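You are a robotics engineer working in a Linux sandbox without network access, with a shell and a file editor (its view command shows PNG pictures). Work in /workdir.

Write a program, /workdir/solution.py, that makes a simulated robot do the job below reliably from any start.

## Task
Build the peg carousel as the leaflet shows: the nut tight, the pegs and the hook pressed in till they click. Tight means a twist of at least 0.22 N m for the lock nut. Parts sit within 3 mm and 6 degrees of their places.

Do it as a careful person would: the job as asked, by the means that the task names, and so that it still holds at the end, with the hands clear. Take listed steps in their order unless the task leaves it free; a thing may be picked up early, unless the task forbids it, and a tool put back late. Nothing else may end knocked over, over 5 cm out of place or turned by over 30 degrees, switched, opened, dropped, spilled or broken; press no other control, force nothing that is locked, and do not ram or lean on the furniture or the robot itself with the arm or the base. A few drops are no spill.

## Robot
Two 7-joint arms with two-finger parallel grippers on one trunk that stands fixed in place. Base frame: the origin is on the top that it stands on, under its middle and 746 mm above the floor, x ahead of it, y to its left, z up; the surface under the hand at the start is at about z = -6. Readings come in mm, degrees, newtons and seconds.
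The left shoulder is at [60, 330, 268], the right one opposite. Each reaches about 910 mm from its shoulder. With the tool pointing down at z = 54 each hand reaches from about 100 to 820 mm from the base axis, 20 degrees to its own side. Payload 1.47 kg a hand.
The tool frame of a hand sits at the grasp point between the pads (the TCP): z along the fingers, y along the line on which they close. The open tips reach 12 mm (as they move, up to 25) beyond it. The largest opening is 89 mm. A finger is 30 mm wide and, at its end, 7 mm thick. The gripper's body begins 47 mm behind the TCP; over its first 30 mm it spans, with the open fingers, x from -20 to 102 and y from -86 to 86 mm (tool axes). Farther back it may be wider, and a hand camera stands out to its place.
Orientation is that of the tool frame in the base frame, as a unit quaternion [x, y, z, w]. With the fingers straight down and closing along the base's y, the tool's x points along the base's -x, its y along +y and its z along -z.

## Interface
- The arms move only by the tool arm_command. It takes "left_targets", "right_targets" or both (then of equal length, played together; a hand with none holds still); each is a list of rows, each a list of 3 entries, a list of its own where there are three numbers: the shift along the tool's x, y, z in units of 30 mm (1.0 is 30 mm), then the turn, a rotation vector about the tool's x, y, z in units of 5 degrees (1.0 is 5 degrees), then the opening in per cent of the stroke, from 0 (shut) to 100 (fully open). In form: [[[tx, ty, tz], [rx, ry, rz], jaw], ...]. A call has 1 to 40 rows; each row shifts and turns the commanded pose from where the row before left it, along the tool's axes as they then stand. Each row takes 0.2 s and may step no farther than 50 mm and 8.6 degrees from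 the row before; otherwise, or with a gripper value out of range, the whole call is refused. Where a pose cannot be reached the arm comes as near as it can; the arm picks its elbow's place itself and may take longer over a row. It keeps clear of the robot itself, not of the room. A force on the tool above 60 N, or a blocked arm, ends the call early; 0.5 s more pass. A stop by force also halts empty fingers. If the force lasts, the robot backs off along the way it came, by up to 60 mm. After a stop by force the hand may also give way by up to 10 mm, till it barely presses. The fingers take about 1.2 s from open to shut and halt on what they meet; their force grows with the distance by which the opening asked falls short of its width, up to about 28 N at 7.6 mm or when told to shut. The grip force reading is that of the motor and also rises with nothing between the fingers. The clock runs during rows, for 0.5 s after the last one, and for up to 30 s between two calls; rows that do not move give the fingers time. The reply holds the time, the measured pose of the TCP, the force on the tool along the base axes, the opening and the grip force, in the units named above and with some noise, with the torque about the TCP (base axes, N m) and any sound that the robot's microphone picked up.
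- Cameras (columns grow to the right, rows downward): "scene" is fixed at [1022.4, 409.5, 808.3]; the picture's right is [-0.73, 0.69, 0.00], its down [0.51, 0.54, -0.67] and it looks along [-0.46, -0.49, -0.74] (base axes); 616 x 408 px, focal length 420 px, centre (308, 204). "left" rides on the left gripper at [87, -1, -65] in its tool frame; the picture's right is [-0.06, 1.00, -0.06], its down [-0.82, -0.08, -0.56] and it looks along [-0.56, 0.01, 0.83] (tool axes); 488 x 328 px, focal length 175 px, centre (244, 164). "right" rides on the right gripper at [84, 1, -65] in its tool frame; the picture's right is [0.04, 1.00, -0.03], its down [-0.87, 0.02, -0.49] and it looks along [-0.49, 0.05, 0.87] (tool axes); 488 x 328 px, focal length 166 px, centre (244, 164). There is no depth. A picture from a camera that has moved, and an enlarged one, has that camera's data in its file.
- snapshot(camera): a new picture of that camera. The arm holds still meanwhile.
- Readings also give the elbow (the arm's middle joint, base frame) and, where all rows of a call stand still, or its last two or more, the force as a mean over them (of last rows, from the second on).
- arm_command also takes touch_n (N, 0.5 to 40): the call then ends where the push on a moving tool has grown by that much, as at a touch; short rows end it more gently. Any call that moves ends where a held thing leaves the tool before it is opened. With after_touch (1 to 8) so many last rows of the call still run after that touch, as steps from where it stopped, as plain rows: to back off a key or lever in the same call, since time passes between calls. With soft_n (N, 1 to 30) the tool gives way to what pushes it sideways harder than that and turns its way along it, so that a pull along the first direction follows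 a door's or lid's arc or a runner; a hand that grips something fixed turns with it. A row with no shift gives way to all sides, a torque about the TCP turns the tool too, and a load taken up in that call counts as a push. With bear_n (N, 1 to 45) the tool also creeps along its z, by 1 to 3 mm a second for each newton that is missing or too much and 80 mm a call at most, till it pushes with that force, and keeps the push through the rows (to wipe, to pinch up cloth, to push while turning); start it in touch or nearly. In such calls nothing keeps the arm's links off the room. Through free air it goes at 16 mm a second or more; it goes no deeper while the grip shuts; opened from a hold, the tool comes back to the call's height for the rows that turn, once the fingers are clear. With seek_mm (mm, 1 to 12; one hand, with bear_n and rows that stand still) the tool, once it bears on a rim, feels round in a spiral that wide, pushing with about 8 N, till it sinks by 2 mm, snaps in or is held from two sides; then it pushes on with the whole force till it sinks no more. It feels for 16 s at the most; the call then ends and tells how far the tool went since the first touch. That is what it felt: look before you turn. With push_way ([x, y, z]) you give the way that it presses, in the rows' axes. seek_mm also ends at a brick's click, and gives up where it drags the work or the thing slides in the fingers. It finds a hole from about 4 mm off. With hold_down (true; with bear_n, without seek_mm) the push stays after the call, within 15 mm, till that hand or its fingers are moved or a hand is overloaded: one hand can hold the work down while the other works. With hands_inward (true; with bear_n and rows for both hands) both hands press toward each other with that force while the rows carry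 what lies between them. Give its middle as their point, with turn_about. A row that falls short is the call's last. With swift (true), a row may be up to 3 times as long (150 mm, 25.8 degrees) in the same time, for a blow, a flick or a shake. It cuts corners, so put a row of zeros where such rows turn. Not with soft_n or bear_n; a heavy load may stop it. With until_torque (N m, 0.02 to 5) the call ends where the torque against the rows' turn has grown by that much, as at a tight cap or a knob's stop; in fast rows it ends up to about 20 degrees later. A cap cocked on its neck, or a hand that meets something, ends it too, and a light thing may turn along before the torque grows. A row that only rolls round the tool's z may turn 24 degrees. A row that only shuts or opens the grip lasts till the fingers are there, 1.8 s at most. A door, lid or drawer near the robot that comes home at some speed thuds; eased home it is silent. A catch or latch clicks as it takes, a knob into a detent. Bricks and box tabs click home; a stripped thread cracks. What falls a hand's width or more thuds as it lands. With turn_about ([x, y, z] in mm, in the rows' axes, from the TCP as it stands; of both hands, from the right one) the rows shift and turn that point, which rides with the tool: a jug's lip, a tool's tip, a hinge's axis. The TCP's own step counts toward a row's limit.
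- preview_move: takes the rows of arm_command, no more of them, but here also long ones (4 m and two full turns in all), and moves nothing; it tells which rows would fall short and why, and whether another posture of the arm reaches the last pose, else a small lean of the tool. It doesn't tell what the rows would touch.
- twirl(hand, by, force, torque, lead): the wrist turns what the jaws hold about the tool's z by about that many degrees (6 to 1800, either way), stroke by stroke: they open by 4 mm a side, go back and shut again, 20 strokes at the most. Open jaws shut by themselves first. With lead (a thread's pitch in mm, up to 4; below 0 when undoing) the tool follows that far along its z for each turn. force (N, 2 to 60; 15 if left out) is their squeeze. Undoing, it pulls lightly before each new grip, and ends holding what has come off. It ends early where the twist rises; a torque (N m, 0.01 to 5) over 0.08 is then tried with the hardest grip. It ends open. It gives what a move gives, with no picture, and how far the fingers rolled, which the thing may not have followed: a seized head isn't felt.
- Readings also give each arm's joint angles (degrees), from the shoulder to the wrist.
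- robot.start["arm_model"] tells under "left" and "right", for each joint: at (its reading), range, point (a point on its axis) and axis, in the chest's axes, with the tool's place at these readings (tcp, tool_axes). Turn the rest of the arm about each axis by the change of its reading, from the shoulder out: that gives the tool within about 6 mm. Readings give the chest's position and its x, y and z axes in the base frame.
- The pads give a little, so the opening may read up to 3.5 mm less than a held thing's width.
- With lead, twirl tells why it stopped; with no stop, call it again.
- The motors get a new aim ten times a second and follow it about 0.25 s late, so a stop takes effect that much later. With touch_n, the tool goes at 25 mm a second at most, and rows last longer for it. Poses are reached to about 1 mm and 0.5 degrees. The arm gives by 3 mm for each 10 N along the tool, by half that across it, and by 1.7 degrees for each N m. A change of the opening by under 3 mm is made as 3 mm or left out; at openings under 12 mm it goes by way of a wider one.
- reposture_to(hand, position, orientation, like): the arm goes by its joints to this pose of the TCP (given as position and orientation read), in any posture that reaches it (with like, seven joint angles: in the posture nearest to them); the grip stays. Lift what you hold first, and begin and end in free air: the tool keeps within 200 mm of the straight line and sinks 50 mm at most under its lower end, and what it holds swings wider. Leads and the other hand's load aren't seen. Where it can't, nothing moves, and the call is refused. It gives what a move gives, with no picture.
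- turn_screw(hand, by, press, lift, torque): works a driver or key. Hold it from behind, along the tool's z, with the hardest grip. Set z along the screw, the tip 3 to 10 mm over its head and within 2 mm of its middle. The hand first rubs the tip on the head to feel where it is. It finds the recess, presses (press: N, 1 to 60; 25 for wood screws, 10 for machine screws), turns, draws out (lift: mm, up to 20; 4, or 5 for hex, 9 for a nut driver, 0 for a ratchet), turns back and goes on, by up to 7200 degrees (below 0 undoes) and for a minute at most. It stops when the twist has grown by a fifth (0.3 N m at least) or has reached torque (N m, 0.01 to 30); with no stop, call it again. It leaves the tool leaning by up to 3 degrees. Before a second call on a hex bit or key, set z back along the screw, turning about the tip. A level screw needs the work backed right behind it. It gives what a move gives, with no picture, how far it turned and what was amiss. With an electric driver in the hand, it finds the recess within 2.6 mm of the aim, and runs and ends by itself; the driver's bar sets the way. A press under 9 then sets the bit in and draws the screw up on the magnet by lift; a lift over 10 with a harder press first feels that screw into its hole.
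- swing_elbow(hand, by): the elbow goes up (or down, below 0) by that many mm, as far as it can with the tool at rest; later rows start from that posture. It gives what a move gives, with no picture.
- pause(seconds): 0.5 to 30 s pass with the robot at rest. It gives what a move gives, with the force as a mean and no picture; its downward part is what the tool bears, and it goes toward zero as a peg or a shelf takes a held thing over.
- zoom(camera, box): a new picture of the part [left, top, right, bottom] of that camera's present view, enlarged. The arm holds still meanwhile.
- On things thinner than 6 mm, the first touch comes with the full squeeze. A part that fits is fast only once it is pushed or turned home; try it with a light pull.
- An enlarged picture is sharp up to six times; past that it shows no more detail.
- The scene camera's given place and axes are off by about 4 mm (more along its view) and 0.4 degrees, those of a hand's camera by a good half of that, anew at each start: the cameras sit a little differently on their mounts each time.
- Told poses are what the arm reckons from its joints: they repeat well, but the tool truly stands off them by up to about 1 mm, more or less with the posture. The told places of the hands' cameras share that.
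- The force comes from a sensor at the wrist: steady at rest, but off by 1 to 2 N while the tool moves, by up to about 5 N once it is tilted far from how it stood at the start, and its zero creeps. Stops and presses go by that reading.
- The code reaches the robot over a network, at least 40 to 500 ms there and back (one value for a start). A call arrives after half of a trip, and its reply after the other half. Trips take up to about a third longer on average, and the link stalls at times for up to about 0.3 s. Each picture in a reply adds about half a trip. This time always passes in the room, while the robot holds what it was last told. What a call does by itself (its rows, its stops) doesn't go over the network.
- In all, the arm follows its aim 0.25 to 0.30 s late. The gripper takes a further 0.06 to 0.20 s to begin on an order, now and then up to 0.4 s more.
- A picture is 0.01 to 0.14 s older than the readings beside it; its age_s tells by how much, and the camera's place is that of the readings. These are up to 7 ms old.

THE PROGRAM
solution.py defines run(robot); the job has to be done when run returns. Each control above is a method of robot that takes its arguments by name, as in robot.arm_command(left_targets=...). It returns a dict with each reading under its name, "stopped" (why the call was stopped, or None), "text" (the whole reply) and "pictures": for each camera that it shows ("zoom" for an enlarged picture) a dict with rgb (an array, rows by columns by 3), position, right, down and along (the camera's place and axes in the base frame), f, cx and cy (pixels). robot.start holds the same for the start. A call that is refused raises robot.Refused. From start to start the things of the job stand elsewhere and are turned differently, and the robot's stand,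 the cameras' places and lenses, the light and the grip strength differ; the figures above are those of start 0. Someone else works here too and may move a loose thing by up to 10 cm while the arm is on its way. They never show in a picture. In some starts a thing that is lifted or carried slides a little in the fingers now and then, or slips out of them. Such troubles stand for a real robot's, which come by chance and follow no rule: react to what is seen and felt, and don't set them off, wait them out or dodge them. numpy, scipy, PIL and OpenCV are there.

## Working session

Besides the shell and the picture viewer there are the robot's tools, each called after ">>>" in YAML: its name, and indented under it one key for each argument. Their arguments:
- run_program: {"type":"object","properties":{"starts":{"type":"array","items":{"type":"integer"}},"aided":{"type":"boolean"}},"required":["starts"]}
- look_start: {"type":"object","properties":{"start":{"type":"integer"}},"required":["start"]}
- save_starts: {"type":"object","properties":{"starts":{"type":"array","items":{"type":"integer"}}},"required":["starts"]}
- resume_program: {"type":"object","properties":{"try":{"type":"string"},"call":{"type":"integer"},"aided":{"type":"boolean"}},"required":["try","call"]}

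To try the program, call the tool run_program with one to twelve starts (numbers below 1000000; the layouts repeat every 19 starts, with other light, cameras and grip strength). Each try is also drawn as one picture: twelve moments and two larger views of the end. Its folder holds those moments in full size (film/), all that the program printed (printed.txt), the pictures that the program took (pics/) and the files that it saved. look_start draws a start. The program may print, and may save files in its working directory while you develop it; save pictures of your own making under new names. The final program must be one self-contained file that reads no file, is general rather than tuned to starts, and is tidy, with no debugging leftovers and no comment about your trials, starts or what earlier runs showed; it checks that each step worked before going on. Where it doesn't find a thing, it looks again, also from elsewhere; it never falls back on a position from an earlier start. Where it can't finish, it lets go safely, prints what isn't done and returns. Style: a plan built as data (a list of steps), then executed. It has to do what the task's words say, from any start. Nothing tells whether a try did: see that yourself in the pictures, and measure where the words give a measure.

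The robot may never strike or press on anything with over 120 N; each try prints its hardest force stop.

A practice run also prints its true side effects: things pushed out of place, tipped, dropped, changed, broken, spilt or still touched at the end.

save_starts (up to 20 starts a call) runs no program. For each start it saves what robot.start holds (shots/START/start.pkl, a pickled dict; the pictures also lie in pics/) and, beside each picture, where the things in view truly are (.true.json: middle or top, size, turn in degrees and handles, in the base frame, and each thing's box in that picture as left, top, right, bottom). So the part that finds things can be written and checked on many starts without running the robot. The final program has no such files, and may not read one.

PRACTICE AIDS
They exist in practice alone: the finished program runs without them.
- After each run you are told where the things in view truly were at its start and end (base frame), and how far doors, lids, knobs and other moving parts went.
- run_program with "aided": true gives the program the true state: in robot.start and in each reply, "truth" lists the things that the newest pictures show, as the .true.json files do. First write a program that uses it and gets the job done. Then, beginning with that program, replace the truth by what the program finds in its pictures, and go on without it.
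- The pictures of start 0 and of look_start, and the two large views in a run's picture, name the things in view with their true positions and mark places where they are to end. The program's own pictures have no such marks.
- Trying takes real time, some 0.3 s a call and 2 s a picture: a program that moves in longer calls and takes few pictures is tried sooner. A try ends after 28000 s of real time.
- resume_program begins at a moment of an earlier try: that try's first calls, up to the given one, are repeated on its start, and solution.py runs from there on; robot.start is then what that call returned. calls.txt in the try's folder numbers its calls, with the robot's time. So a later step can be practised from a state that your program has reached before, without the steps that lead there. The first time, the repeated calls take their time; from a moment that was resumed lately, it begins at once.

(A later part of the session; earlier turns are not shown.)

```bash
cd /workdir; cat src/a_base.py src/b_shapes.py
```

```text
"""Builds the peg carousel: arms, lock nut, yellow pegs, red pegs, hook.

Lengths are in mm, angles in degrees; poses are 4x4 matrices in the base frame.
"""
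from collections import namedtuple
from copy import copy
from dataclasses import dataclass
from functools import cached_property, lru_cache, partial
from itertools import combinations, islice, product

import cv2
import numpy as np
from numpy.linalg import inv, norm
from scipy.optimize import least_squares
from scipy.spatial.transform import Rotation


class Trouble(Exception):
    """A step did not work out."""


# ---------------------------------------------------------------- poses

def pose(position=(0, 0, 0), axes=np.eye(3)):
    out = np.eye(4)
    out[:3, :3], out[:3, 3] = axes, position
    return out


def shift(x=0.0, y=0.0, z=0.0):
    return pose((x, y, z))


def twist(v):
    """The pose with shift v[:3] and rotation vector v[3:6]."""
    return pose(v[:3], cv2.Rodrigues(np.radians(np.asarray(v[3:6], float)))[0])


def turn(x=0.0, y=0.0, z=0.0):
    return twist((0, 0, 0, x, y, z))


def untwist(T):
    return np.r_[T[:3, 3], np.degrees(Rotation.from_matrix(T[:3, :3]).as_rotvec())]


def apply(T, points):
    return np.asarray(points, float) @ T[:3, :3].T + T[:3, 3]


def heading(v):
    return np.degrees(np.arctan2(v[1], v[0]))


def wrap(angle, period=360):
    return (angle + period / 2) % period - period / 2


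def arccos(c):
    return np.degrees(np.arccos(np.clip(c, -1, 1)))


def line(a, b, pitch):
    """Poses on the straight way from one pose to another, both included."""
    way = untwist(inv(a) @ b)
    return np.array([a @ twist(way * t) for t in np.linspace(0, 1, int(norm(way * (1, 1, 1, 2, 2, 2)) / pitch) + 2)])


def nearness(gap, wanted):
    """A cost that grows from 0 to 1 as a gap shrinks below what is wanted."""
    return np.maximum(1 - gap / wanted, 0)


def lattice(*axes):
    return np.array(list(product(*axes)), float)


DOWN = turn(y=180)


# ---------------------------------------------------------------- arm kinematics

def read_pose(reply, side):
    return pose(reply[side + "_position"], Rotation.from_quat(reply[side + "_orientation"]).as_matrix())


class Chain:
    """Forward and inverse kinematics of one arm, for many postures at once (radians)."""

    WRIST = 247

    def __init__(self, start, side):
        model, chest = start["arm_model"][side], np.array(start["chest axes"])
        self.zero = np.radians(model["at"])
        self.low, self.high = np.radians(model["range"]).T
        self.points = np.array(model["point"]) @ chest + start["chest position"]
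        self.axes = np.array(model["axis"]) @ chest
        self.axes /= norm(self.axes, axis=1)[:, None]
        self.cross = [np.cross(np.eye(3), axis) for axis in self.axes]
        self.tool = read_pose(start, side)

    def forward(self, Q):
        """Tool poses, and each joint's point and axis."""
        T = np.tile(np.eye(4), (len(Q), 1, 1))
        R, t = T[:, :3, :3], T[:, :3, 3]
        points, axes = np.zeros((2, len(Q), 7, 3))
        for j, K in enumerate(self.cross):
            points[:, j], axes[:, j] = R @ self.points[j] + t, R @ self.axes[j]
            a = (Q[:, j] - self.zero[j])[:, None, None]
            R = R @ (np.eye(3) + np.sin(a) * K + (1 - np.cos(a)) * (K @ K))
            t = points[:, j] - R @ self.points[j]
        T[:, :3, :3], T[:, :3, 3] = R, t
        return T @ self.tool, points, axes

    def solve(self, goals, swivel=0.0):
        """Postures for tool poses, with the elbow up or swivelled aside, and which of them are well within reach."""
        goals = np.reshape(goals, (-1, 4, 4))
        if len(goals) == 0:
            return np.zeros((0, 7)), np.zeros(0, bool)
        wrist = goals[:, :3, 3] - self.WRIST * goals[:, :3, 2] - self.points[0]
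        Q = np.tile(np.radians([0, 10, 0, 80, 0, 70, 0]), (len(goals), 1))
        Q[:, 0] = np.arctan2(wrist[:, 1], wrist[:, 0]) * self.axes[0, 2]
        rest = self.forward(Q)[0][:, :3, :3].transpose(0, 2, 1) @ goals[:, :3, :3]
        Q[:, 6] = np.arctan2(rest[:, 1, 0] - rest[:, 0, 1], rest[:, 0, 0] + rest[:, 1, 1])
        Q[:, 6] *= np.sign(self.axes[6] @ self.tool[:3, 2])
        for i in range(30):
            T, points, axes = self.forward(Q)
            spin = Rotation.from_matrix(goals[:, :3, :3] @ T[:, :3, :3].transpose(0, 2, 1)).as_rotvec()
            error = np.c_[(goals[:, :3, 3] - T[:, :3, 3]) / 300, spin]
            J = np.concatenate([np.cross(axes, T[:, None, :3, 3] - points) / 300, axes], 2)
            ease = ((0, 0, swivel, 0, 0, 0, 0) - Q) * (0, 0, 0.3, 0, 0.05, 0, 0) * (i < 22)
            left = error - np.einsum("njk,nj->nk", J, ease)
            step = ease + (J @ np.linalg.solve(J.transpose(0, 2, 1) @ J + 2e-3 * np.eye(6), left[..., None]))[..., 0]
            Q += step / np.maximum(1, np.abs(step).max(1) / 0.3)[:, None]
            Q[:, 6] = wrap(Q[:, 6], 2 * np.pi)
            Q[:, :6] = np.clip(Q[:, :6], self.low[:6] + np.radians([8, 8, 8, 25, 8, 8]), self.high[:6] - np.radians(8))
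        return Q, (norm(error, axis=1) < 0.003) & (np.abs(Q[:, 6]) < self.high[6] - np.radians(15))


# ---------------------------------------------------------------- shapes

class Shape:
    """A union of boxes and cylinders; each has a pose, half sizes and the corners it is drawn with."""

    def __init__(self, poses, halves, rounds, corners):
        self.poses, self.halves, self.rounds, self.corners = poses, halves, rounds, corners

    def __getitem__(self, which):
        return Shape(self.poses[which], self.halves[which], self.rounds[which], self.corners[which])

    @cached_property
    def bounds(self):
        return self.corners.min(1), self.corners.max(1)

    def at(self, T):
        return Shape(T @ self.poses, self.halves, self.rounds, apply(T, self.corners))

    def local(self, points):
        return (np.reshape(points, (1, -1, 3)) - self.poses[:, None, :3, 3]) @ self.poses[:, :3, :3]

    def distances(self, points):
        """Signed distance of each point from each piece."""
        p = np.abs(self.local(points))
        d = p - self.halves[:, None]
        r = self.rounds
        d[r, :, 0] = np.hypot(p[r, :, 0], p[r, :, 1]) - self.halves[r, None, 0]
        d[r, :, 1] = -1e3
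        x, y, z = d.transpose(2, 0, 1)
        outside = np.maximum(x, 0) ** 2 + np.maximum(y, 0) ** 2 + np.maximum(z, 0) ** 2
        return np.sqrt(outside) + np.minimum(np.maximum(np.maximum(x, y), z), 0)

    def distance(self, points, within=40.0):
        """Signed distance of each point from the whole, capped at `within`."""
        flat = np.reshape(points, (-1, 3))
        out = np.empty(len(flat))
        for k in range(0, len(flat), 1500):
            some = flat[k:k + 1500]
            near = ((self.bounds[0] < some.max(0) + within) & (self.bounds[1] > some.min(0) - within)).all(1)
            out[k:k + 1500] = self[near].distances(some).min(0, initial=within)
        return out.reshape(np.shape(points)[:-1])

    def clearance(self, poses, points, within=20.0):
        """For each pose, how near the points come to the shape when they are set there."""
        poses = np.reshape(poses, (-1, 4, 4))
        return self.distance(points @ poses[:, :3, :3].transpose(0, 2, 1) + poses[:, None, :3, 3], within).min(1)

    def hides(self, points, eye):
        """Which points cannot be seen from the eye."""
        start = self.local(eye)
        way = self.local(points) - start + 1e-9
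        a, b = (-self.halves[:, None] - start) / way, (self.halves[:, None] - start) / way
        enter, leave = np.minimum(a, b).max(2), np.maximum(a, b).min(2)
        return ((enter < leave) & (enter > 0) & (enter < 1 - 6 / norm(points - eye, axis=1))).any(0)

    def skin(self, pitch):
        """Points spread over the surface."""
        out = []
        for T, half, is_round in zip(self.poses, self.halves, self.rounds):
            steps = [np.linspace(-1, 1, int(np.ceil(2 * h / pitch)) + 1) for h in half]
            p = lattice(*steps)
            p = p[np.abs(p).max(1) == 1]
            if is_round:
                p[:, :2] *= (np.abs(p[:, :2]).max(1) / (norm(p[:, :2], axis=1) + 1e-9))[:, None]
            out.append(apply(T, p * half))
        out = np.concatenate(out)
        return out[np.unique(np.round(out / (0.4 * pitch)), axis=0, return_index=True)[1]]


def union(*shapes):
    return Shape(*(np.concatenate([getattr(s, name) for s in shapes])
                   for name in ("poses", "halves", "rounds", "corners")))


def box(x, y, z, taper=(1, 1), is_round=False):
    """A piece over the ranges given (one number: plus and minus it); taper scales its first z face."""
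    span = np.array([(-v, v) if np.isscalar(v) else v for v in (x, y, z)], float)
    middle, half = span.mean(1), (span[:, 1] - span[:, 0]) / 2
    angle = np.radians(np.arange(7.5, 360, 15))
    rim = np.c_[np.cos(angle), np.sin(angle)]
    rim = rim if is_round else np.sign(rim)
    corners = np.r_[np.c_[rim * taper, -np.ones(len(rim))], np.c_[rim, np.ones(len(rim))]] * half + middle
    return Shape(pose(middle)[None], np.abs(half)[None], np.array([is_round]), corners[None])


def disc(radius, z, taper=1.0):
    return box(radius, radius, z, (taper, taper), True)


def ring(inner, outer, z, count):
    chord = np.tan(np.pi / count)
    piece = box((-z[1], -z[0]), outer * chord, (inner, outer), (1, inner / outer)).at(turn(y=90))
    return union(*(piece.at(turn(z=360 * k / count)) for k in range(count)))


def wire(radius, path):
    """A round wire along (x, z) points."""
    path = np.array(path, float)
    return union(*(disc(radius, (-0.5, norm(b - a) + 0.5)).at(shift(a[0], 0, a[1]) @ turn(y=heading((b - a)[::-1])))
                   for a, b in zip(path, path[1:])))


def both_sides(shape):
    return union(shape, shape.at(turn(z=180)))


NOTHING = box(0, 0, 0)[:0]

# The jig, in the board's frame: origin on the hub's top, x toward the peg rack, y toward the robot.
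MAT_TOP, TABLE_TOP, TABLE_EDGE, STUD_TOP = -60.0, -72.0, -192.0, 32.5
SOCKET_RADIUS, SOCKET_HALF = 24.0, 5.3
GROUND = union(box(900, 900, (-200, TABLE_TOP)), box(330, 135, (-200, MAT_TOP)))
BEYOND = union(box((585, 999), 999, 999), box((-999, -720), 999, 999))   # the room past the table's ends
JIG = union(
    ring(89, 95, (MAT_TOP, 0), 20), disc(40, (MAT_TOP, -8)), disc(36, (-8, 0)),
    disc(8, (0, 7.5)), disc(4, (0, 20)), disc(3, (0, STUD_TOP)),
    box((-308, -284), 120, (MAT_TOP, -42)), box((-208, -198), 120, (MAT_TOP, -42)),
    box((174, 322), (-54, 124), (-8, 0)), box((174, 180), (-54, 124), (MAT_TOP, 0)),
    box((316, 322), (-54, 124), (MAT_TOP, 0)), disc(3, (MAT_TOP, -48)).at(shift(272, -112)))

# The arm, as balls of radius LIMB: from a joint, so far along one joint's axis and so far outward along another's.
LIMB = 50
LIMBS = np.array([(1, 2, far, 1, out) for far, out in ((0, -82), (45, -82), (92, -80), (100, -35), (130, 0), (190, 0), (260, -10))]
                 + [(3, 3, 0, 3, out) for out in (-15, 55)]
                 + [(5, 4, far, 3, out) for far, out in ((-265, 55), (-265, 0), (-200, 0), (-140, 0))]
                 + [(5, 4, far, 5, out) for far, out in ((-70, 35), (0, 35), (0, -10))] + [(6, 6, -115, 6, 0)])

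# The gripper, in the tool's frame.
STROKE = 88.8
PALM = union(box((-21, 28), 51, (-100, -47)), box(37, 51, (-155, -100)), box((-56, -32), 17, (-120, -82)),
             box((74, 112), 18, (-100, -64)), box((28, 84), 18, (-124, -90)), box(40, (-40, 52), (-190, -155)),
             disc(50, (-300, -190)))
PALM_POINTS = np.r_[PALM[:5].skin(18), PALM[5:].skin(40)]


def tip(width):
    """How far the fingertips reach beyond the TCP at this opening."""
    return np.sqrt(54.7 ** 2 - (35 - (88.9 - width) / 2) ** 2) - 30


def on_tiptoe(tilt, width):
    """The tool's pose when it leans about its closing line, with the lowest edge of the fingertips at the origin."""
    return DOWN @ turn(y=tilt) @ shift(16 * np.sign(tilt), 0, -tip(width))


def fingers(width):
    finger = union(box(16, (0, 6.5), (-40, 0)), box(9, (6.5, 13.5), (-40, -9)), box(14, (0, 18), (-60, -39)),
                   box(8, (18, 30), (-62, -46)), box(8, (30, 52 - 0.12 * width), (-72, -57)))
    return both_sides(finger.at(shift(0, width / 2, tip(width))))


@lru_cache(None)
def hand_points(width):
    """Points on the fingers and on the rest of the gripper."""
    ends = both_sides(box(16, (0, 6.5), (-4, 0)).at(shift(0, width / 2, tip(width))))
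    return np.r_[fingers(width).skin(9), ends.skin(4)], PALM_POINTS


@lru_cache(None)
def hand_outposts(width):
    """A few of the gripper's points, for a quick first test."""
    finger = [(x, y, 0) for x in (-16, -5, 5, 16) for y in (0, 6.5)] + [(0, 45, -60)]
    finger += [(side * x, y, z) for side in (-1, 1) for x, y, z in ((9, 13.5, -9), (16, 3, -40), (14, 18, -42),
                                                                    (14, 9, -54), (14, 9, -60))]
    finger = np.array(finger) + (0, width / 2, tip(width))
    return np.r_[finger, finger * (1, -1, 1), [(-21, 0, -47), (28, 0, -47), (-56, 0, -82), (112, 0, -64)]]
```

```bash
cd /workdir; cat src/f_hand.py src/g_scene.py src/j_run.py
```

```text
# ---------------------------------------------------------------- one hand

class Link:
    """The robot, its latest readings and the number of clicks heard so far."""

    def __init__(self, robot):
        self.robot, self.readings, self.clicks = robot, robot.start, 0

    def call(self, name, **arguments):
        try:
            reply = getattr(self.robot, name)(**arguments)
        except self.robot.Refused as reason:
            raise Trouble(f"{name} was refused: {reason}") from None
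        if "left_position" in reply:
            self.readings = reply
        self.clicks += any(sound in str(reply.get("heard")) for sound in ("snap", "click"))
        return reply


class Hand:
    """One arm with its gripper and camera.

    load is the part held, with its pose in the tool's frame; exit lists the poses that lead back to free air.
    """

    def __init__(self, link, side):
        self.link, self.side, self.sign = link, side, 1 if side == "left" else -1
        self.chain = Chain(link.readings, side)
        self.shoulder = self.chain.points[0]
        self.first = link.readings["pictures"][side]
        self.mount = inv(self.chain.tool) @ camera_pose(self.first)
        self.arm_error, self.camera_error = np.eye(4), np.eye(4)
        self.white, self.wood = np.full(3, 230.0), None
        self.jaw, self.load, self.exit, self.walls = 100.0, None, [], NOTHING

    def reading(self, name):
        return np.array(self.link.readings[f"{self.side}_{name}"], float)

    @property
    def pose(self):
        return self.arm_error @ read_pose(self.link.readings, self.side)

    @property
    def width(self):
        return int(round(float(self.reading("gripper_width"))))

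    @property
    def joints(self):
        return np.radians(self.reading("joint angles"))

    @property
    def shape(self):
        limbs = (disc(45, 40).at(pose(point)) for point in self.limbs(self.joints[None])[0])
        return union(union(PALM, fingers(self.width)).at(self.pose), *limbs)

    @property
    def plumb(self):
        """The way to push for a force straight down: under load the arm gives way outward."""
        inward = (self.shoulder - self.pose[:3, 3]) * (1, 1, 0)
        return 0.27 * inward / norm(inward) - (0, 0, 0.96)

    def limbs(self, Q):
        """The middles of the balls that fill the arm, for each posture."""
        _, points, axes = self.chain.forward(Q)
        joint, along, far, across, out = LIMBS.T
        return points[:, joint] + self.sign * (out[:, None] * axes[:, across] - far[:, None] * axes[:, along])

    def arm_room(self, obstacles, Q):
        """How near the arm comes to the obstacles. The shoulder's ball cannot dodge them and counts less."""
        limbs = self.limbs(Q)
        gaps = obstacles.distance(limbs, LIMB + 30) - LIMB
        gaps[:, 0] = 9 + gaps[:, 0] / 5
        return np.minimum(gaps, 2 + (self.walls.distance(limbs, LIMB + 60) - LIMB) / 6).min(1)

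    def postures(self, tools, obstacles):
        """A posture for each tool pose, and the room that it leaves round the arm (none where it is out of reach)."""
        tools = np.reshape(tools, (-1, 4, 4))
        best, gaps, tight = np.zeros((len(tools), 7)), np.full(len(tools), -np.inf), np.arange(len(tools))
        for swivel in (0, 0.5, -0.5, 0.9):
            Q, reached = self.chain.solve(tools[tight], swivel)
            found = np.where(reached, self.arm_room(obstacles, Q), -np.inf)
            better = found > gaps[tight] + 1.5
            best[tight[better]], gaps[tight[better]] = Q[better], found[better]
            tight = np.flatnonzero((gaps < 7) & (gaps > -50))
        return best, gaps

    def effort(self, tools, obstacles):
        """A cost of tool poses, for stretched joints and the way there; infinite where the arm cannot be."""
        Q, gaps = self.postures(tools, obstacles)
        elbow, wrist, roll = np.degrees(np.abs(Q[:, [3, 5, 6]])).T
        awkward = np.maximum(45 - elbow, 0) / 15 + np.maximum(25 - wrist, 0) / 10 + np.maximum(roll - 135, 0) / 25
        cost = awkward + 3 * nearness(gaps, 8) + 0.25 * np.abs(Q - self.joints).max(1)
        return np.where(gaps > 2, cost, np.inf)

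    def checked(self, reply, may_stop=False):
        """Whether the call was stopped; a lost part or a stop that was not asked for is a trouble."""
        if self.load and self.width < 3:
            lost, self.load = self.load, None
            raise Trouble(f"the {lost.kind.name} slipped out of the fingers")
        if reply["stopped"] and not may_stop:
            raise Trouble(f"the {self.side} arm was stopped: {reply['stopped']}")
        return bool(reply["stopped"])

    def play(self, steps, **options):
        """Runs steps (shift and turn in the tool's axes)."""
        rows = [[(step[:3] / 30).tolist(), (step[3:] / 5).tolist(), self.jaw] for step in np.array(steps, float)]
        return self.checked(self.link.call("arm_command", **{self.side + "_targets": rows}, **options), bool(options))

    def move(self, goal, **options):
        """Goes straight to a pose; tells whether a touch ended the move."""
        way = untwist(inv(self.pose) @ goal)
        count = int(max(norm(way[:3]) / 40, norm(way[3:]) / 8)) + 1
        return self.play([np.r_[way[:3] @ twist(way * k / count)[:3, :3], way[3:]] / count for k in range(count)],
                         **options)

    def settle(self, goal, within, **options):
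        """Goes to a pose and corrects what the arm lags behind."""
        for _ in range(4):
            way = untwist(inv(self.pose) @ goal)
            if max(norm(way[:3]), norm(way[3:])) < within:
                break
            if self.move(goal if norm(way) > 3 else self.pose @ twist(0.7 * way), **options):
                return True
        return False

    def roll(self, angle, pace, **options):
        """Turns about the tool's z, by at most so many degrees a row."""
        count = int(np.ceil(abs(angle) / pace))
        return count > 0 and self.play([(0, 0, 0, 0, 0, angle / count)] * count, **options)

    def wrench(self, torque, zero):
        """Turns on in small steps till this twist (N m) stays at rest; returns the greatest twist felt."""
        felt = [0]
        while len(felt) < 30 and max(felt) < torque:
            self.roll(1.5, 1.5)
            felt.append(abs(self.reading("torque")[2] - zero))
        note(1, 'wrench', np.array(felt))
        return max(felt)

    def enter(self, way):
        """Feels along a way from free air to a grip."""
        self.settle(way[0], 1.5)
        for here, goal in zip(way, way[1:]):
            self.exit.insert(0, here)
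            self.settle(goal, 0.6, touch_n=5)
            if norm(self.pose[:3, 3] - goal[:3, 3]) > 3:
                raise Trouble(f"the {self.side} hand met something on its way")

    def leave(self):
        """Goes back to free air."""
        while self.exit:
            if self.settle(self.exit.pop(0), 4, touch_n=14) and self.load:
                raise Trouble(f"the {self.load.kind.name} is caught")

    def jump(self, goal, joints, splits=2):
        """Swings to a posture by the joints, in two halves if the robot does not take it as one."""
        half = (self.joints + joints) / 2
        between, told = self.chain.forward(half[None])[0][0], inv(self.arm_error) @ goal
        try:
            reply = self.link.call("reposture_to", hand=self.side, position=told[:3, 3].tolist(),
                                   orientation=Rotation.from_matrix(told[:3, :3]).as_quat().tolist(),
                                   like=np.degrees(joints).tolist())
        except Trouble:
            note(1, 'split', np.degrees(self.joints), np.degrees(joints), self.pose[:3, 3], between[:3, 3], goal[:3, 3])
            if not splits:
                raise
            self.jump(between, half, splits - 1)
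            self.jump(goal, joints, splits - 1)
        else:
            self.checked(reply)

    def open(self, width):
        self.load = None
        if abs(self.jaw * STROKE / 100 - width) > 1:
            self.jaw = float(min(100, 100 * width / STROKE))
            self.play([np.zeros(6)])

    def grasp(self, part, pinch):
        """Shuts the fingers on a part, and checks by their opening that they hold it as meant."""
        self.open(0)
        if not -3.5 <= self.width - pinch.width <= (7 if pinch.is_round and pinch.width < 10 else 2.5):
            found = self.width
            self.open(max(found, pinch.width) + 10)
            raise Trouble(f"the fingers shut to {found} mm on the {part.kind.name}, not {pinch.width} mm")
        self.load = Part(part.kind, squared(inv(self.pose) @ part.T, pinch), pinch)

    def facing(self, point, distance, azimuth, polar, spin=0.0, gaze=20.0):
        """The tool pose whose camera sees a point from that direction, gaze degrees off the tool's z."""
        sight = pose(point) @ turn(z=azimuth) @ turn(y=polar) @ shift(z=distance) @ turn(x=180)
        return sight @ turn(z=spin) @ turn(y=gaze) @ pose(-self.mount[:3, 3])

    def view(self, tool):
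        """The camera's whole view at a tool pose, with the fingers in it."""
        return Photo(self.first["rgb"], self.first["f"], (self.first["cx"], self.first["cy"]),
                     tool @ self.mount @ self.camera_error, screens=union(PALM[:1], fingers(self.width)).at(tool))

    def photograph(self, points, tiles=1, margin=15):
        """An enlarged picture that holds the points, put together from tiles by tiles pictures."""
        view = self.view(self.pose)
        pixels, border = view.project(points), margin * view.scale(points)[:, None]
        pixels = np.clip(np.r_[pixels - border, pixels + border], 0, view.size)
        zoom = min(6.0, tiles * (view.size / (np.ptp(pixels, axis=0) + 1e-6)).min())
        tile = view.size / max(zoom, tiles + 0.02)
        corner = np.clip((pixels.min(0) + pixels.max(0) - tiles * tile) / 2, 0, view.size - tiles * tile - 1e-6)
        f, centre = view.f * view.size[0] / tile[0], (view.centre + 0.5 - corner) * view.size / tile
        pieces = []
        for row, column in product(range(tiles), repeat=2):
            low = corner + tile * (column, row)
            picture = self.link.call("zoom", camera=self.side, box=np.r_[low, low + tile].tolist())["pictures"]["zoom"]
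            k = f / picture["f"]
            offset = centre - 0.5 - view.size * (column, row) - k * (np.array([picture["cx"], picture["cy"]]) - 0.5)
            pieces.append(cv2.warpAffine(picture["rgb"], np.c_[k * np.eye(2), offset], view.size.tolist(),
                                         borderMode=cv2.BORDER_REPLICATE))
        rgb = np.vstack([np.hstack(pieces[k:k + tiles]) for k in range(0, len(pieces), tiles)])
        return Photo(rgb, f, centre, self.arm_error @ camera_pose(picture) @ self.camera_error,
                     self.white, self.wood, view.screens)


# ---------------------------------------------------------------- what is where

class Scene:
    """The board and the things round it, the loose parts, and the parts built in by (kind, spoke)."""

    def __init__(self, board):
        self.board = self.hub = board
        self.jig = union(GROUND, JIG).at(board)
        self.furniture = None
        self.loose, self.built = [], {}

    @property
    def solids(self):
        """What is not a part. Until it has been seen, the room over the table and behind the board is kept clear."""
        unknown = union(box(900, 900, (TABLE_TOP, 0)), *(LEAFLET.at(shift(x, 160, TABLE_TOP)) for x in (-110, 110)))
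        return union(self.jig, *(self.furniture or [unknown.at(self.board)]))

    @property
    def parts(self):
        return self.loose + list(self.built.values())

    @property
    def arms(self):
        return {spoke: part for (kind, spoke), part in self.built.items() if kind is ARM}

    @property
    def hub_corners(self):
        return apply(self.hub, lattice((-25, 25), (-25, 25), [0]))

    def things(self, *but):
        return union(self.solids, *(part.bulk for part in self.parts if part not in but))

    def seat(self, kind, spoke):
        """The pose in which a part is let go on the carousel."""
        if kind is ARM:
            return self.hub @ turn(z=60 * spoke) @ shift(SOCKET_RADIUS)
        if kind in (NUT, HOOK):
            return self.hub @ shift(z=THREAD_START if kind is NUT else HOOK_HOME)
        return self.arms[spoke].T @ shift(EYES[kind is RED], 0, 8)

    def refit(self, part, photos, **options):
        """A part's pose in these photos, or None if they show that it is not near where it was."""
        kind, others = part.kind, self.things(part)
        photos = [photo.behind(others) for photo in photos]
        fits = [locate(Part(kind, part.T @ turn(z=spin)), photos, **options)
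                for spin in (range(0, 180, 30) if kind in (YELLOW, RED) else [0])]
        T, met = max(fits, key=lambda fit: fit[1].mean())
        note(2, 'refit', kind.name, met.mean(), len(met), untwist(inv(part.T) @ T), keep=(kind, part.T, T, photos))
        if len(met) < 30:
            return part.T
        if kind.is_round:
            T = T @ turn(z=heading((inv(T) @ part.T)[:, 0]))
        return T if met.mean() > 0.5 else None

    def confirm(self, part, photos, **options):
        """Tells whether a loose part is near where it was, and follows it; if it is not, it is struck off."""
        if part.racked:
            options = {"slack": (2, 2, 0.05, 0.05, 0.05, 3), "pivot": pose(part.middle), "shape": part.kind.top}
        T = self.refit(part, photos, **options)
        if T is None or (part.racked and norm(apply(T, part.kind.middle) - part.middle) > 5):
            self.loose.remove(part)
            return False
        part.T = T
        return True

    def inspect(self, photos):
        """Follows the carousel, which may turn in its cup, and the arms, which have play in their sockets."""
        arms, before = self.arms, self.hub
        if arms:
            bars = np.concatenate([apply(arm.T, lattice((25, 35, 62, 70, 78), (-4, 4), [8])) for arm in arms.values()])
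            turns = [self.hub @ turn(z=angle) for angle in sorted(range(-28, 29, 4), key=abs)]
            scores = [shown(photos, "blue", apply(T @ inv(before), bars)) for T in turns]
            self.hub = turns[np.argmax(scores) if max(scores) > scores[0] + 0.15 else 0]
        if len(arms) < ARM.count:
            things = union(self.jig, *(arm.bulk.at(self.hub @ inv(before)) for arm in arms.values()))
            T, met = fit_edges(socket_outline, [photo.layers("white") for photo in photos], self.hub,
                               [photo.behind(things) for photo in photos], (1, 1, 0.1, 0.01, 0.01, 4), (3, 2, 1, 0.7))
            note(2, 'hub', met.mean(), len(met), untwist(inv(self.hub) @ T))
            self.hub = T if met.mean() > 0.55 and len(met) > 30 else self.hub
        for part in self.built.values():
            part.T = self.hub @ inv(before) @ part.T
        for arm in arms.values():
            T = self.refit(arm, photos, slack=(0.7, 0.7, 0.05, 0.01, 0.01, 2), reaches=(5, 3, 2, 1), pivot=arm.T)
            arm.T = arm.T if T is None else T
        if len(arms) == ARM.count:
            tenons = apply(inv(self.hub), [arms[spoke].T[:3, 3] for spoke in range(6)])
            middle = tenons.mean(0) * (1, 1, 0)
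            self.hub = self.hub @ pose(middle) @ turn(z=wrap(heading((tenons - middle).T), 60).mean())
        for (kind, spoke), part in self.built.items():
            if kind in (YELLOW, RED):
                part.T = self.seat(kind, spoke)


# ---------------------------------------------------------------- the plan

Step = namedtuple("Step", "name action arguments", defaults=[()])
SPOKES = (3, 4, 2, 5, 1, 0)
ATTEMPTS = 12


def each_spoke(name, action, kind):
    return [Step(f"{name} {kind.name} {count}", action, (kind, spoke)) for count, spoke in enumerate(SPOKES, 1)]


PLAN = [
    Step("find the hub", Cell.find_hub),
    Step("measure the hub", Cell.calibrate),
    Step("find the parts", Cell.survey, HALVES),
    *each_spoke("set in", Cell.place, ARM),
    Step("free what lies under the rack", Cell.uncover),
    Step("set the lock nut on", Cell.place, (NUT,)),
    Step("tighten the lock nut", Cell.tighten),
    *each_spoke("set in", Cell.place, YELLOW),
    *each_spoke("press in", Cell.press, YELLOW),
    *each_spoke("set in", Cell.place, RED),
    *each_spoke("press in", Cell.press, RED),
    Step("set the hook on", Cell.place, (HOOK,)),
    Step("press the hook in", Cell.press, (HOOK,)),
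    Step("take the hands away", Cell.stand_clear),
]


def attempt(cell, step):
    """Tries a step till it works; tells whether it did. A measurement with too little in view counts as a trouble."""
    for _ in range(ATTEMPTS):
        try:
            cell.recover()
            step.action(cell, *step.arguments)
            return True
        except (Trouble, ValueError, cv2.error) as trouble:
            note(1, '' if isinstance(trouble, Trouble) else 'EXC ' + traceback.format_exc())
            print(f"{step.name}: {trouble}")
    return False


def run(robot):
    cell = Cell(robot)
    for index, step in enumerate(PLAN):
        if not attempt(cell, step):
            if cell.scene:
                attempt(cell, PLAN[-1])
            print("Not done:", ", ".join(step.name for step in PLAN[index:]))
            return
    print("The carousel is built.")
```

```bash
cd /workdir; cat src/h_plan.py
```

```text
# ---------------------------------------------------------------- planning grips and ways

# way: the poses from free air to the tool's pose; exit: those that lead back to free air.
Reach = namedtuple("Reach", "cost hand load opening way exit")

MOST_TILT = 66
HANDOVER_COST = 4
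STANDOFF, HOVER = 55, 30
RAKE = (ARM, 0)   # the seat of the arm that is borrowed to rake with


def cheapest(costs, groups, each=1):
    """Indices by rising cost, with at most so many from each group."""
    order = np.lexsort((costs, groups))
    order = order[np.arange(len(order)) - np.searchsorted(groups[order], groups[order]) < each]
    return order[np.argsort(costs[order])]


def trace(way):
    """Closely spaced poses along a way, without its first."""
    return np.concatenate([line(a, b, 6)[1:] for a, b in zip(way, way[1:])])


def room(obstacles, tools, width, load=None):
    """For each tool pose, how near the gripper and its load come to the obstacles."""
    points, palm = hand_points(width)
    points = points if load is None else np.r_[points, load.skin]
    return np.minimum(obstacles.clearance(tools, points), obstacles.clearance(tools, palm, 25) - 5)


class Planner:
    """Chooses grips, postures and ways that are clear of all that the scene holds."""

    def __init__(self, scene, hands):
        self.scene, self.hands = scene, hands

    def other(self, hand):
        return self.hands[hand is self.hands[0]]

    def by_side(self, part):
        """Both hands, first the one on the part's side."""
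        return sorted(self.hands, key=lambda hand: -hand.sign * apply(inv(self.scene.board), part.middle)[0])

    def obstacles(self, hand, *but):
        return union(self.scene.things(*but), self.other(hand).shape)

    def without(self, parts):
        """A planner for the scene as it will be once these loose parts are gone."""
        cleared = copy(self.scene)
        cleared.loose = [part for part in cleared.loose if part not in parts]
        return Planner(cleared, self.hands)

    def route(self, hand, goal):
        """Two poses, above the hand and above the goal, between which the arm can swing; and its last posture."""
        obstacles, here = self.obstacles(hand), hand.pose
        least = min(0, hand.arm_room(obstacles, hand.joints[None])[0] - 3)
        levels = self.scene.board[2, 3] + np.array([-99, 90, 150, 220, 300])
        for margin, back, level, pull in product((16, 8), (0, 90), levels, (0, 0.15, 0.3)):
            ends = [pose((hand.shoulder - T[:3, 3]) * (pull, pull, 0) * (level > T[2, 3]))
                    @ shift(z=max(level - T[2, 3], 0)) @ T for T in np.array([here, goal]) @ shift(z=-back)]
            Q, free = hand.postures(ends, obstacles)
            if np.allclose(ends[0], here):
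                Q[0], free[0] = hand.joints, 1
            if free.min() <= least:
                continue
            swing = np.linspace(*Q, int(np.abs((Q[1] - Q[0]) * (20, 20, 10, 15, 8, 8, 4)).max()) + 3)
            path = np.r_[line(here, ends[0], 20), hand.chain.forward(swing)[0][1:-1], line(ends[1], goal, 20)]
            gaps = room(obstacles, path, hand.width, hand.load)
            gone = np.r_[0, np.cumsum(norm(np.diff(path[:, :3] * (60, 60, 60, 1), axis=0), axis=(1, 2)))]
            wanted = np.minimum(gaps[0] + 0.05 * gone, gaps[-1] + 0.05 * (gone[-1] - gone)).clip(max=margin) - 2
            if (gaps > wanted).all() and hand.arm_room(obstacles, swing).min() > least:
                return *ends, Q[1]
        return None

    def vantage(self, hand, points, distance, earlier):
        """The tool pose whose camera best shows what the earlier photos show little of, or from one side only."""
        things, middle = self.scene.things(), points.mean(0)
        screens = things[things.distances(points).min(1) > -1]
        angles = lattice(range(0, 360, 30), (12, 30, 45, 58), (0, 90, 180, 270), (14, 35))
        tools = np.array([hand.facing(middle, distance, *some) for some in angles])
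        obstacles = self.obstacles(hand)
        costs = hand.effort(tools, obstacles) + angles[:, 1] / 20
        usable = np.flatnonzero((costs < 9) & (obstacles.clearance(tools, hand_outposts(hand.width), 50) > 45))
        usable = usable[cheapest(costs[usable], usable // 8, 2)]
        if len(usable) == 0:
            raise Trouble(f"the {hand.side} hand has no place to look from")
        worth = np.array([hand.view(tools[k]).behind(screens).sees(points) for k in usable], float)
        sights = (tools[usable] @ hand.mount)[:, :3, 3] - middle
        for photo in earlier:
            sight = photo.T[:3, 3] - middle
            apart = arccos(sights @ sight / distance / norm(sight))
            worth *= np.where(photo.behind(screens).sees(points), 0.05 + 0.45 * (apart[:, None] / 60).clip(max=1), 1)
        return tools[usable[np.argmax(np.log(worth.sum(1) + 1e-9) - 0.08 * costs[usable])]]

    def seating(self, hand, load, seat):
        """The pose of the part at its seat in which this hand best brings it there, if there is one."""
        if load.pinch is not load.kind.pinches[0] or arccos(-load.T[2, 2]) > load.kind.lean + 10:
            return None
        places = np.array([seat @ turn(z=spin) for spin in load.kind.spins])
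        tools, obstacles = places @ inv(load.T), self.scene.things()
        costs = np.maximum(*(hand.effort(shift(z=z) @ tools, obstacles) for z in (0, load.kind.entry + 30)))
        gaps = np.minimum(*(room(obstacles, tools, load.pinch.width + extra) for extra in (0, RELEASE)))
        costs += np.where(gaps > 0.3, 2 * nearness(gaps, 4), np.inf)
        return places[costs.argmin()] if np.isfinite(costs.min()) else None

    def meeting(self, giver, load, seat):
        """Where the giver holds its load out, and the other hand's reach for a grip that can seat it."""
        taker, kind, table = self.other(giver), load.kind, grips(load.kind)
        body = union(PALM, fingers(load.pinch.width), fingers(load.pinch.width + OPENINGS[0]))
        frames = [load.T @ turn(z=spin) for spin in (range(0, 180, 30) if kind.is_round else [0])]
        frame, grip = lattice(range(len(frames)), np.flatnonzero(table.seats)).astype(int).T
        tools = np.array(frames)[frame] @ table.tools[grip]
        opening = kind.pinches[0].width + OPENINGS[0]
        gaps = body.clearance(tools, hand_outposts(opening))
        costs = table.costs[grip] + arccos(-table.tools[grip, 2, 2]) / 20 + 3 * nearness(gaps, 8) + 99 * (gaps < 2)
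        tried = 0
        for k in cheapest(costs, 10000 * frame + table.groups[grip])[:30]:
            taken = Part(kind, inv(table.tools[grip[k]]), kind.pinches[0])
            path = line(tools[k] @ shift(z=-STANDOFF), tools[k], 12)
            if room(body, path, opening).min() < 2 or room(body, tools[k], taken.pinch.width)[0] < 2:
                continue
            tried += 1
            if tried < 9 and self.seating(taker, taken, seat) is not None:
                place = self.meeting_place(giver, load, path)
                if place is not None:
                    return place, Reach(costs[k], taker, taken, opening, place @ path[[0, -1]], [])
        return None

    def meeting_place(self, giver, load, path):
        """A pose of the giver, low and beside the carousel, at which the taker can follow a path in its frame."""
        taker, board, things = self.other(giver), self.scene.board, self.scene.things()
        across = Rotation.align_vectors([(0, giver.sign, 0)], [path[0, :3, 2] - (0, 0, 1)])[0].as_matrix()
        turns = np.array([turn(z=yaw) @ turn(x=tilt) @ turn(y=roll) @ pose(axes=across)
                          for yaw, tilt, roll in product((-50, -25, 0, 25, 50), (-25, 0, 25), range(0, 360, 20))])
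        turns = turns[(turns[:, 2, 2] < 0.2) & ((turns @ path[0])[:, 2, 2] < 0.2)]
        spots = lattice((-160, 160), (-90, 0), (20, 70, 130))
        places = np.concatenate([pose(spot) @ turns for spot in apply(board, spots)])
        costs = giver.effort(places, things) + (places[:, 2, 3] - board[2, 3]) / 80
        for hand, T in ((taker, path[0]), (taker, path[-1]), (giver, shift(z=-STANDOFF))):
            best = np.argsort(costs)[:len(costs) // 2]
            places, costs = places[best], costs[best] + hand.effort(places[best] @ T, things) / 2
        for place in places[np.argsort(costs)[:np.isfinite(costs).sum()]]:
            if (room(things, [place, place @ shift(z=-STANDOFF)], 50, load).min() > 15
                    and room(things, place @ path[[0, -1]], 50).min() > 15):
                return place
        return None

    def reaches(self, hand, part, allowed=True):
        """The ways in which a hand can take a part up with the grips allowed, best first."""
        kind, table, obstacles = part.kind, grips(part.kind), self.scene.things(part)
        spins = [0]
        if kind.is_round:
            lying = heading(part.T[2]) + np.array([0, -12, 12, -25, 25, -40, 40])
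            spins = lying if abs(part.T[2, 2]) < 0.9 else range(0, 180, 15)
        frames = [[part.T @ turn(z=spin)] * len(kind.pinches) for spin in spins]
        frames.insert(0, [levelled(frames[0][0], pinch) for pinch in kind.pinches])
        tools = np.array(frames)[:, table.pinches] @ table.tools
        frame, grip = np.nonzero((arccos(-tools[..., 2, 2]) < MOST_TILT) & allowed)
        tools, groups = tools[frame, grip], 10000 * frame + table.groups[grip]
        near = obstacles[obstacles.distances(part.middle)[:, 0] < 160]
        gaps = np.zeros(len(tools))
        for index, pinch in enumerate(kind.pinches):
            for points in (hand_outposts(pinch.width)[:8:3], hand_outposts(pinch.width + OPENINGS[-1])):
                some = (table.pinches[grip] == index) & (gaps >= 0)
                gaps[some] = near.clearance(tools[some], points, 6) - 1
        free = np.flatnonzero(gaps > 0)
        costs = table.costs[grip] + arccos(-tools[:, 2, 2]) / 30 + 2 * nearness(gaps, 3) + 2 * (frame == 0)
        free = free[cheapest(costs[free], groups[free], 3)]
        costs[free] += hand.effort(tools[free], obstacles)
        exits = self.exits(part, obstacles)
        for k in sorted(free[np.isfinite(costs[free])], key=costs.__getitem__)[:60]:
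            load = Part(kind, inv(table.tools[grip[k]]), kind.pinches[table.pinches[grip[k]]])
            found = self.ways(hand, tools[k], load.pinch.width, part, obstacles, exits)
            if found:
                yield Reach(costs[k], hand, load, *found)

    def exits(self, part, obstacles):
        """The series of shifts by which a part itself can come away: straight up, or first a little up and aside."""
        gaps = obstacles.distances(part.skin).min(1)
        touching, around = obstacles[(gaps > -3) & (gaps < 1.5)], obstacles[(gaps >= 1.5) & (gaps < 120)]
        sideways = [(self.scene.board @ turn(z=yaw))[:3, 0] for yaw in range(0, 360, 45) if not part.racked]
        series = [[(0, 0, 70)]] + [[(0, 0, z), far * way + (0, 0, z), far * way + (0, 0, 70)]
                                   for far, way, z in product((20, 45, 75), sideways, (4, 23))]
        free = []
        for shifts in series:
            path = trace([pose()] + [pose(step) for step in shifts])
            if around.clearance(path, part.skin).min() > 0.5 and (
                    part.racked or touching.clearance(path, part.skin).min() > -2):
                free.append(shifts)
        return free

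    def ways(self, hand, tool, width, part, obstacles, exits):
        """The opening, the way in and the way out for a grip, if it has them."""
        def first_free(series, things, opening):
            for shifts in series:
                way = np.array([tool] + [pose(step) @ tool for step in shifts])
                path = trace(way)
                if (things.clearance(path, hand_outposts(opening)).min() > 0.7 and room(things, path, opening).min() > 0.7
                        and np.isfinite(hand.effort(way, obstacles)).all()):
                    return way
            return None

        for opening in (min(width + extra, int(STROKE)) for extra in OPENINGS):
            if room(obstacles, tool, opening)[0] > 0.9 and room(obstacles, tool, width)[0] > 0.9:
                way_in = first_free([[-70 * tool[:3, 2]], [(0, 0, 70)], *exits], union(obstacles, part.bulk), opening)
                way_out = None if way_in is None else first_free(exits, obstacles, width)
                if way_out is not None:
                    return opening, way_in[::-1], way_out[1:]
        return None

    def pick(self, part, seat=None):
        """The best reach for a part: to seat it with the same hand, else with the other, else to lay it elsewhere."""
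        table, fallback = grips(part.kind), None
        for hand in self.by_side(part):
            best = next(self.reaches(hand, part), None)
            fallback = fallback or best
            if best and seat is None:
                break
            if best:
                direct = next((reach for reach in islice(self.reaches(hand, part, table.seats), 25)
                               if self.seating(hand, reach.load, seat) is not None), None)
                if direct and direct.cost < best.cost + HANDOVER_COST:
                    return direct
                passed = next((reach for reach in islice(self.reaches(hand, part, table.passes), 5)
                               if self.meeting(hand, reach.load, seat)), None)
                if passed or direct:
                    return passed or direct
        return fallback

    def easiest(self, parts):
        """Of parts of one kind, the one to take next: upright arms first, but lying pegs while there is most room."""
        order = sorted(parts, key=lambda part: (part.misses // 2, round(part.T[2, 2]) * (-1 if part.kind is ARM else 1)))
        return next((part for part in order if self.pick(part)), order[0])

    def in_the_way(self, part, means):
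        """Of the fewest near neighbours without which the means would get at a part, one that can be taken up."""
        gaps = {other: other.bulk.distance(part.skin, 110).min() + 40 * other.racked for other in self.scene.loose}
        near = sorted((other for other in gaps if gaps[other] < 110 and other is not part), key=gaps.get)[:7]
        if not means(self.without(near), part):
            return None
        group = next((near[:count] for count in range(len(near)) if means(self.without(near[:count]), part)), near)
        return next((other for other in reversed(group) if self.pick(other)), None)

    def pulls(self, part):
        """Level shifts that bring a part farther into the open, best first."""
        board, solids, things, found = self.scene.board, self.scene.solids, self.scene.things(part), []
        column = np.r_[part.skin, part.skin + (0, 0, 45)]
        for yaw, far in product(range(0, 360, 30), (35, 55, 80)):
            pull = far * (board @ turn(z=yaw))[:3, 0]
            before, after = (solids[len(GROUND.poses):].distance(column + step, 30).mean() for step in (0, pull))
            tracks = np.linspace(part.skin, part.skin + pull, far // 4) + (0, 0, 3)
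            stuck, bumped = ((shape.distance(tracks).min(0) < 0).mean() for shape in (solids, things))
            brink = apply(inv(board), part.skin + pull)[:, 1].min() - TABLE_EDGE
            found.append((before - after + 80 * stuck + 8 * bumped + far / 12 + 60 * nearness(brink, 70), pull))
        return [pull for cost, pull in sorted(found, key=lambda item: item[0])[:10] if cost < 10]

    def stroke(self, hand, load, part):
        """The way on which the shut fingers, or the tenon of an arm in them, come down behind a part to draw it along.

        It leads over the end of the stroke, over its start and down, and then along the stroke.
        """
        board, things, width = self.scene.board, self.scene.things(part), load.pinch.width if load else 0
        prongs = [shift(z=ARM.entry) @ inv(load.T)] if load else [on_tiptoe(tilt, 0) for tilt in (0, -25, 25, -45, 45)]
        holds = np.array([pose(axes=board[:3, :3]) @ turn(z=yaw) @ prong for prong in prongs for yaw in range(0, 360, 15)])
        efforts = hand.effort(pose(part.middle) @ holds, things) + arccos(-holds[:, 2, 2]) / 30
        spots = lattice(range(-60, 61, 3), range(-60, 61, 3), (TABLE_TOP + 1.3, MAT_TOP + 1.3))
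        spots = apply(board, spots + apply(inv(board), part.middle) * (1, 1, 0))
        spots = spots[self.scene.things().distance(spots + (0, 0, 6)) > 7]
        points = np.r_[hand_outposts(width), load.skin[::3]] if load else hand_outposts(width)
        for pull in self.pulls(part):
            ahead = spots[:, None] + np.outer(range(8, 25, 2), pull / norm(pull))
            depths = np.minimum(*(part.bulk.distance(ahead + (0, 0, z)) for z in (2.5, 7))).min(1)
            spot, hold = np.nonzero(np.outer(depths < -1.5, np.isfinite(efforts)))
            costs = efforts[hold] + np.abs(np.cross(spots[spot] - part.middle, pull)[:, 2]) / norm(pull) / 6
            tools = holds[hold]
            tools[:, :3, 3] += spots[spot]
            gaps = np.minimum(self.scene.things()[len(GROUND.poses):].clearance(tools, points, 4),
                              4 * things.clearance(pose(pull) @ tools, points, 4))
            free = np.flatnonzero(gaps > 1.5)
            for k, lift in product(free[cheapest((costs - gaps)[free], hold[free], 3)][:25], (80, 24, 17)):
                way = np.array([shift(z=z) @ pose(along * pull) @ tools[k]
                                for along, z in ((1, 90), (1, lift), (0, lift), (0, 0), (1, 0), (1, 90))])
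                if (room(things, trace(way), width, load).min() > 0.7 and room(part.bulk, trace(way[:4]), width, load).min() > 1.5
                        and np.isfinite(hand.effort(way, things)).all()):
                    return way[:5]
        return None

    def raking(self, part):
        """A hand and its stroke to rake a part out; and, if fingers will not do, its reach for an arm to rake with."""
        for hand in self.by_side(part):
            way = self.stroke(hand, None, part)
            if way is not None:
                return hand, way, None
        if RAKE in self.scene.built and (NUT, 0) not in self.scene.built:
            hand = self.by_side(part)[0]
            for reach in islice(self.reaches(hand, self.scene.built[RAKE], grips(ARM).pinches == 1), 0, 12, 3):
                way = self.stroke(hand, reach.load, part)
                if way is not None:
                    return hand, way, reach
        return None

    def resting(self, hand, load):
        """A tool pose that lays the load on a free spot of the mat."""
        kind, board, things = load.kind, self.scene.board, self.scene.things()
        lays = []
        for stance, spin in product(kind.stances, kind.spins if kind.is_round else [0]):
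            T = stance @ turn(z=spin) @ pose(-kind.middle)
            pointing = (T @ inv(load.T))[:3, 2]
            T = turn(y=max(arccos(-pointing[2]) - 55, 0)) @ turn(z=-heading(pointing)) @ T
            tool = shift(z=MAT_TOP - apply(T, kind.skin)[:, 2].min()) @ T @ inv(load.T)
            drop = max(1 - GROUND.clearance(tool, hand_outposts(load.pinch.width))[0], 0)
            cost = drop + apply(tool, load.middle)[2] + arccos(-tool[2, 2]) / 15
            lays.append((cost, shift(z=drop) @ tool))
        spots = lattice(range(-270, 291, 20), range(-100, 101, 20), [0])
        free = things[len(GROUND.poses):].distance(apply(board, spots + (0, 0, MAT_TOP + 15)), 80)
        free = np.minimum(free, JIG.distance(spots, 80))
        spots, free = spots[np.argsort(-free)[:40]], -np.sort(-free)[:40]
        for _, lay in sorted(lays, key=lambda item: item[0])[:3]:
            tools = np.array([board @ pose(spot) @ turn(z=yaw) @ lay for spot in spots for yaw in range(0, 360, 30)])
            gaps = things[len(GROUND.poses):].clearance(tools, np.r_[load.skin[::4], hand_outposts(50)], 30)
            costs = hand.effort(tools, things) - np.repeat(free, 12) / 20 - gaps / 5
            for k in np.argsort(costs)[:10]:
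                path = line(shift(z=4) @ tools[k], shift(z=70) @ tools[k], 10)
                if np.isfinite(costs[k]) and room(things, path, load.pinch.width + RELEASE, load).min() > 2:
                    return tools[k]
        raise Trouble(f"there is no free spot for the {kind.name}")

    def bearing(self, hand, part, obstacles):
        """A cost, and the stand (hand, part, tool pose) in which the shut fingertips rest on a part from above."""
        height, width, tilts = (22.5, 6, [0]) if part.kind is HOOK else (12, 0, (0, -15, 15, -30, 30))
        top = pose(apply(part.T, (0, 0, height))) @ turn(z=heading(part.T[:, 0]))
        angles = lattice(part.kind.spins, tilts)
        tools = np.array([top @ turn(z=spin) @ on_tiptoe(tilt, width) for spin, tilt in angles])
        outward, across = (top[:2, 3] - origin[:2] for origin in (hand.shoulder, self.scene.hub[:, 3]))
        costs = np.maximum(*(hand.effort(shift(z=z) @ tools, obstacles) for z in (0, HOVER))) + np.abs(angles[:, 1]) / 8
        costs += np.abs(tools[:, :2, 1] @ outward) / norm(outward) - tools[:, :2, 0] @ across / 200 + norm(outward) / 100
        costs[room(obstacles, tools, width) < 2] = np.inf
        return costs.min(), (hand, part, tools[costs.argmin()])

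    def pressing(self, part, counterparts):
        """The stands of the hands: one on any of the counterparts, to hold it down, and then one on the part."""
        options = []
        for hand in self.hands:
            cost, stand = self.bearing(hand, part, self.scene.things(part))
            taken = [PALM.at(pose(offset) @ stand[2]) for offset in lattice((-15, 15), (-15, 15), (-HOVER, HOVER))]
            for counterpart in counterparts:
                extra, hold = self.bearing(self.other(hand), counterpart, union(self.scene.things(counterpart), *taken))
                options.append((cost + extra / 2 - norm(counterpart.middle - part.middle) / 15, [hold, stand]))
            if not counterparts:
                options.append((cost, [stand]))
        cost, stands = min(options, key=lambda option: option[0])
        if not np.isfinite(cost):
            raise Trouble(f"no hand can press the {part.kind.name}")
        note(1, 'pressing', [(hand.side, round(arccos(-tool[2, 2]))) for hand, _, tool in stands], cost)
        return stands

    def screwing(self):
        """The hand that turns the nut and its pose at the middle of a stroke; the other's pose astride an arm's end."""
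        scene, options = self.scene, []
        sweep = union(disc(114, (95, 175)), disc(64, (55, 350))).at(scene.hub)
        for hand in self.hands:
            outward = heading(scene.hub[:3, 3] - hand.shoulder)
            middle = pose(scene.built[NUT, 0].T[:3, 3] + (0, 0, 5 + tip(36))) @ turn(z=outward + 180) @ DOWN
            turning = hand.effort(middle, scene.things())[0] + norm(middle[:3, 3] - hand.shoulder) / 200
            for arm in scene.arms.values():
                tools = np.array([arm.T @ shift(EYES[1], 0, 4) @ DOWN @ turn(y=tilt) @ shift(z=-12) @ turn(z=flip)
                                  for tilt, flip in product((40, 50, 60, 68), (0, 180))])
                gaps = np.minimum(room(sweep, tools, 40), 4 * room(scene.things(arm), tools, 40))
                costs = np.maximum(*(self.other(hand).effort(tools @ shift(z=-z), union(sweep, scene.things()))
                                     for z in (0, STANDOFF))) + np.where(gaps > 4, 4 * nearness(gaps, 16), np.inf)
                options.append((turning + costs.min(), hand, middle, tools[costs.argmin()]))
        cost, *choice = min(options, key=lambda option: option[0])
        if not np.isfinite(cost):
            raise Trouble("no hand can steady the carousel")
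        return choice
```

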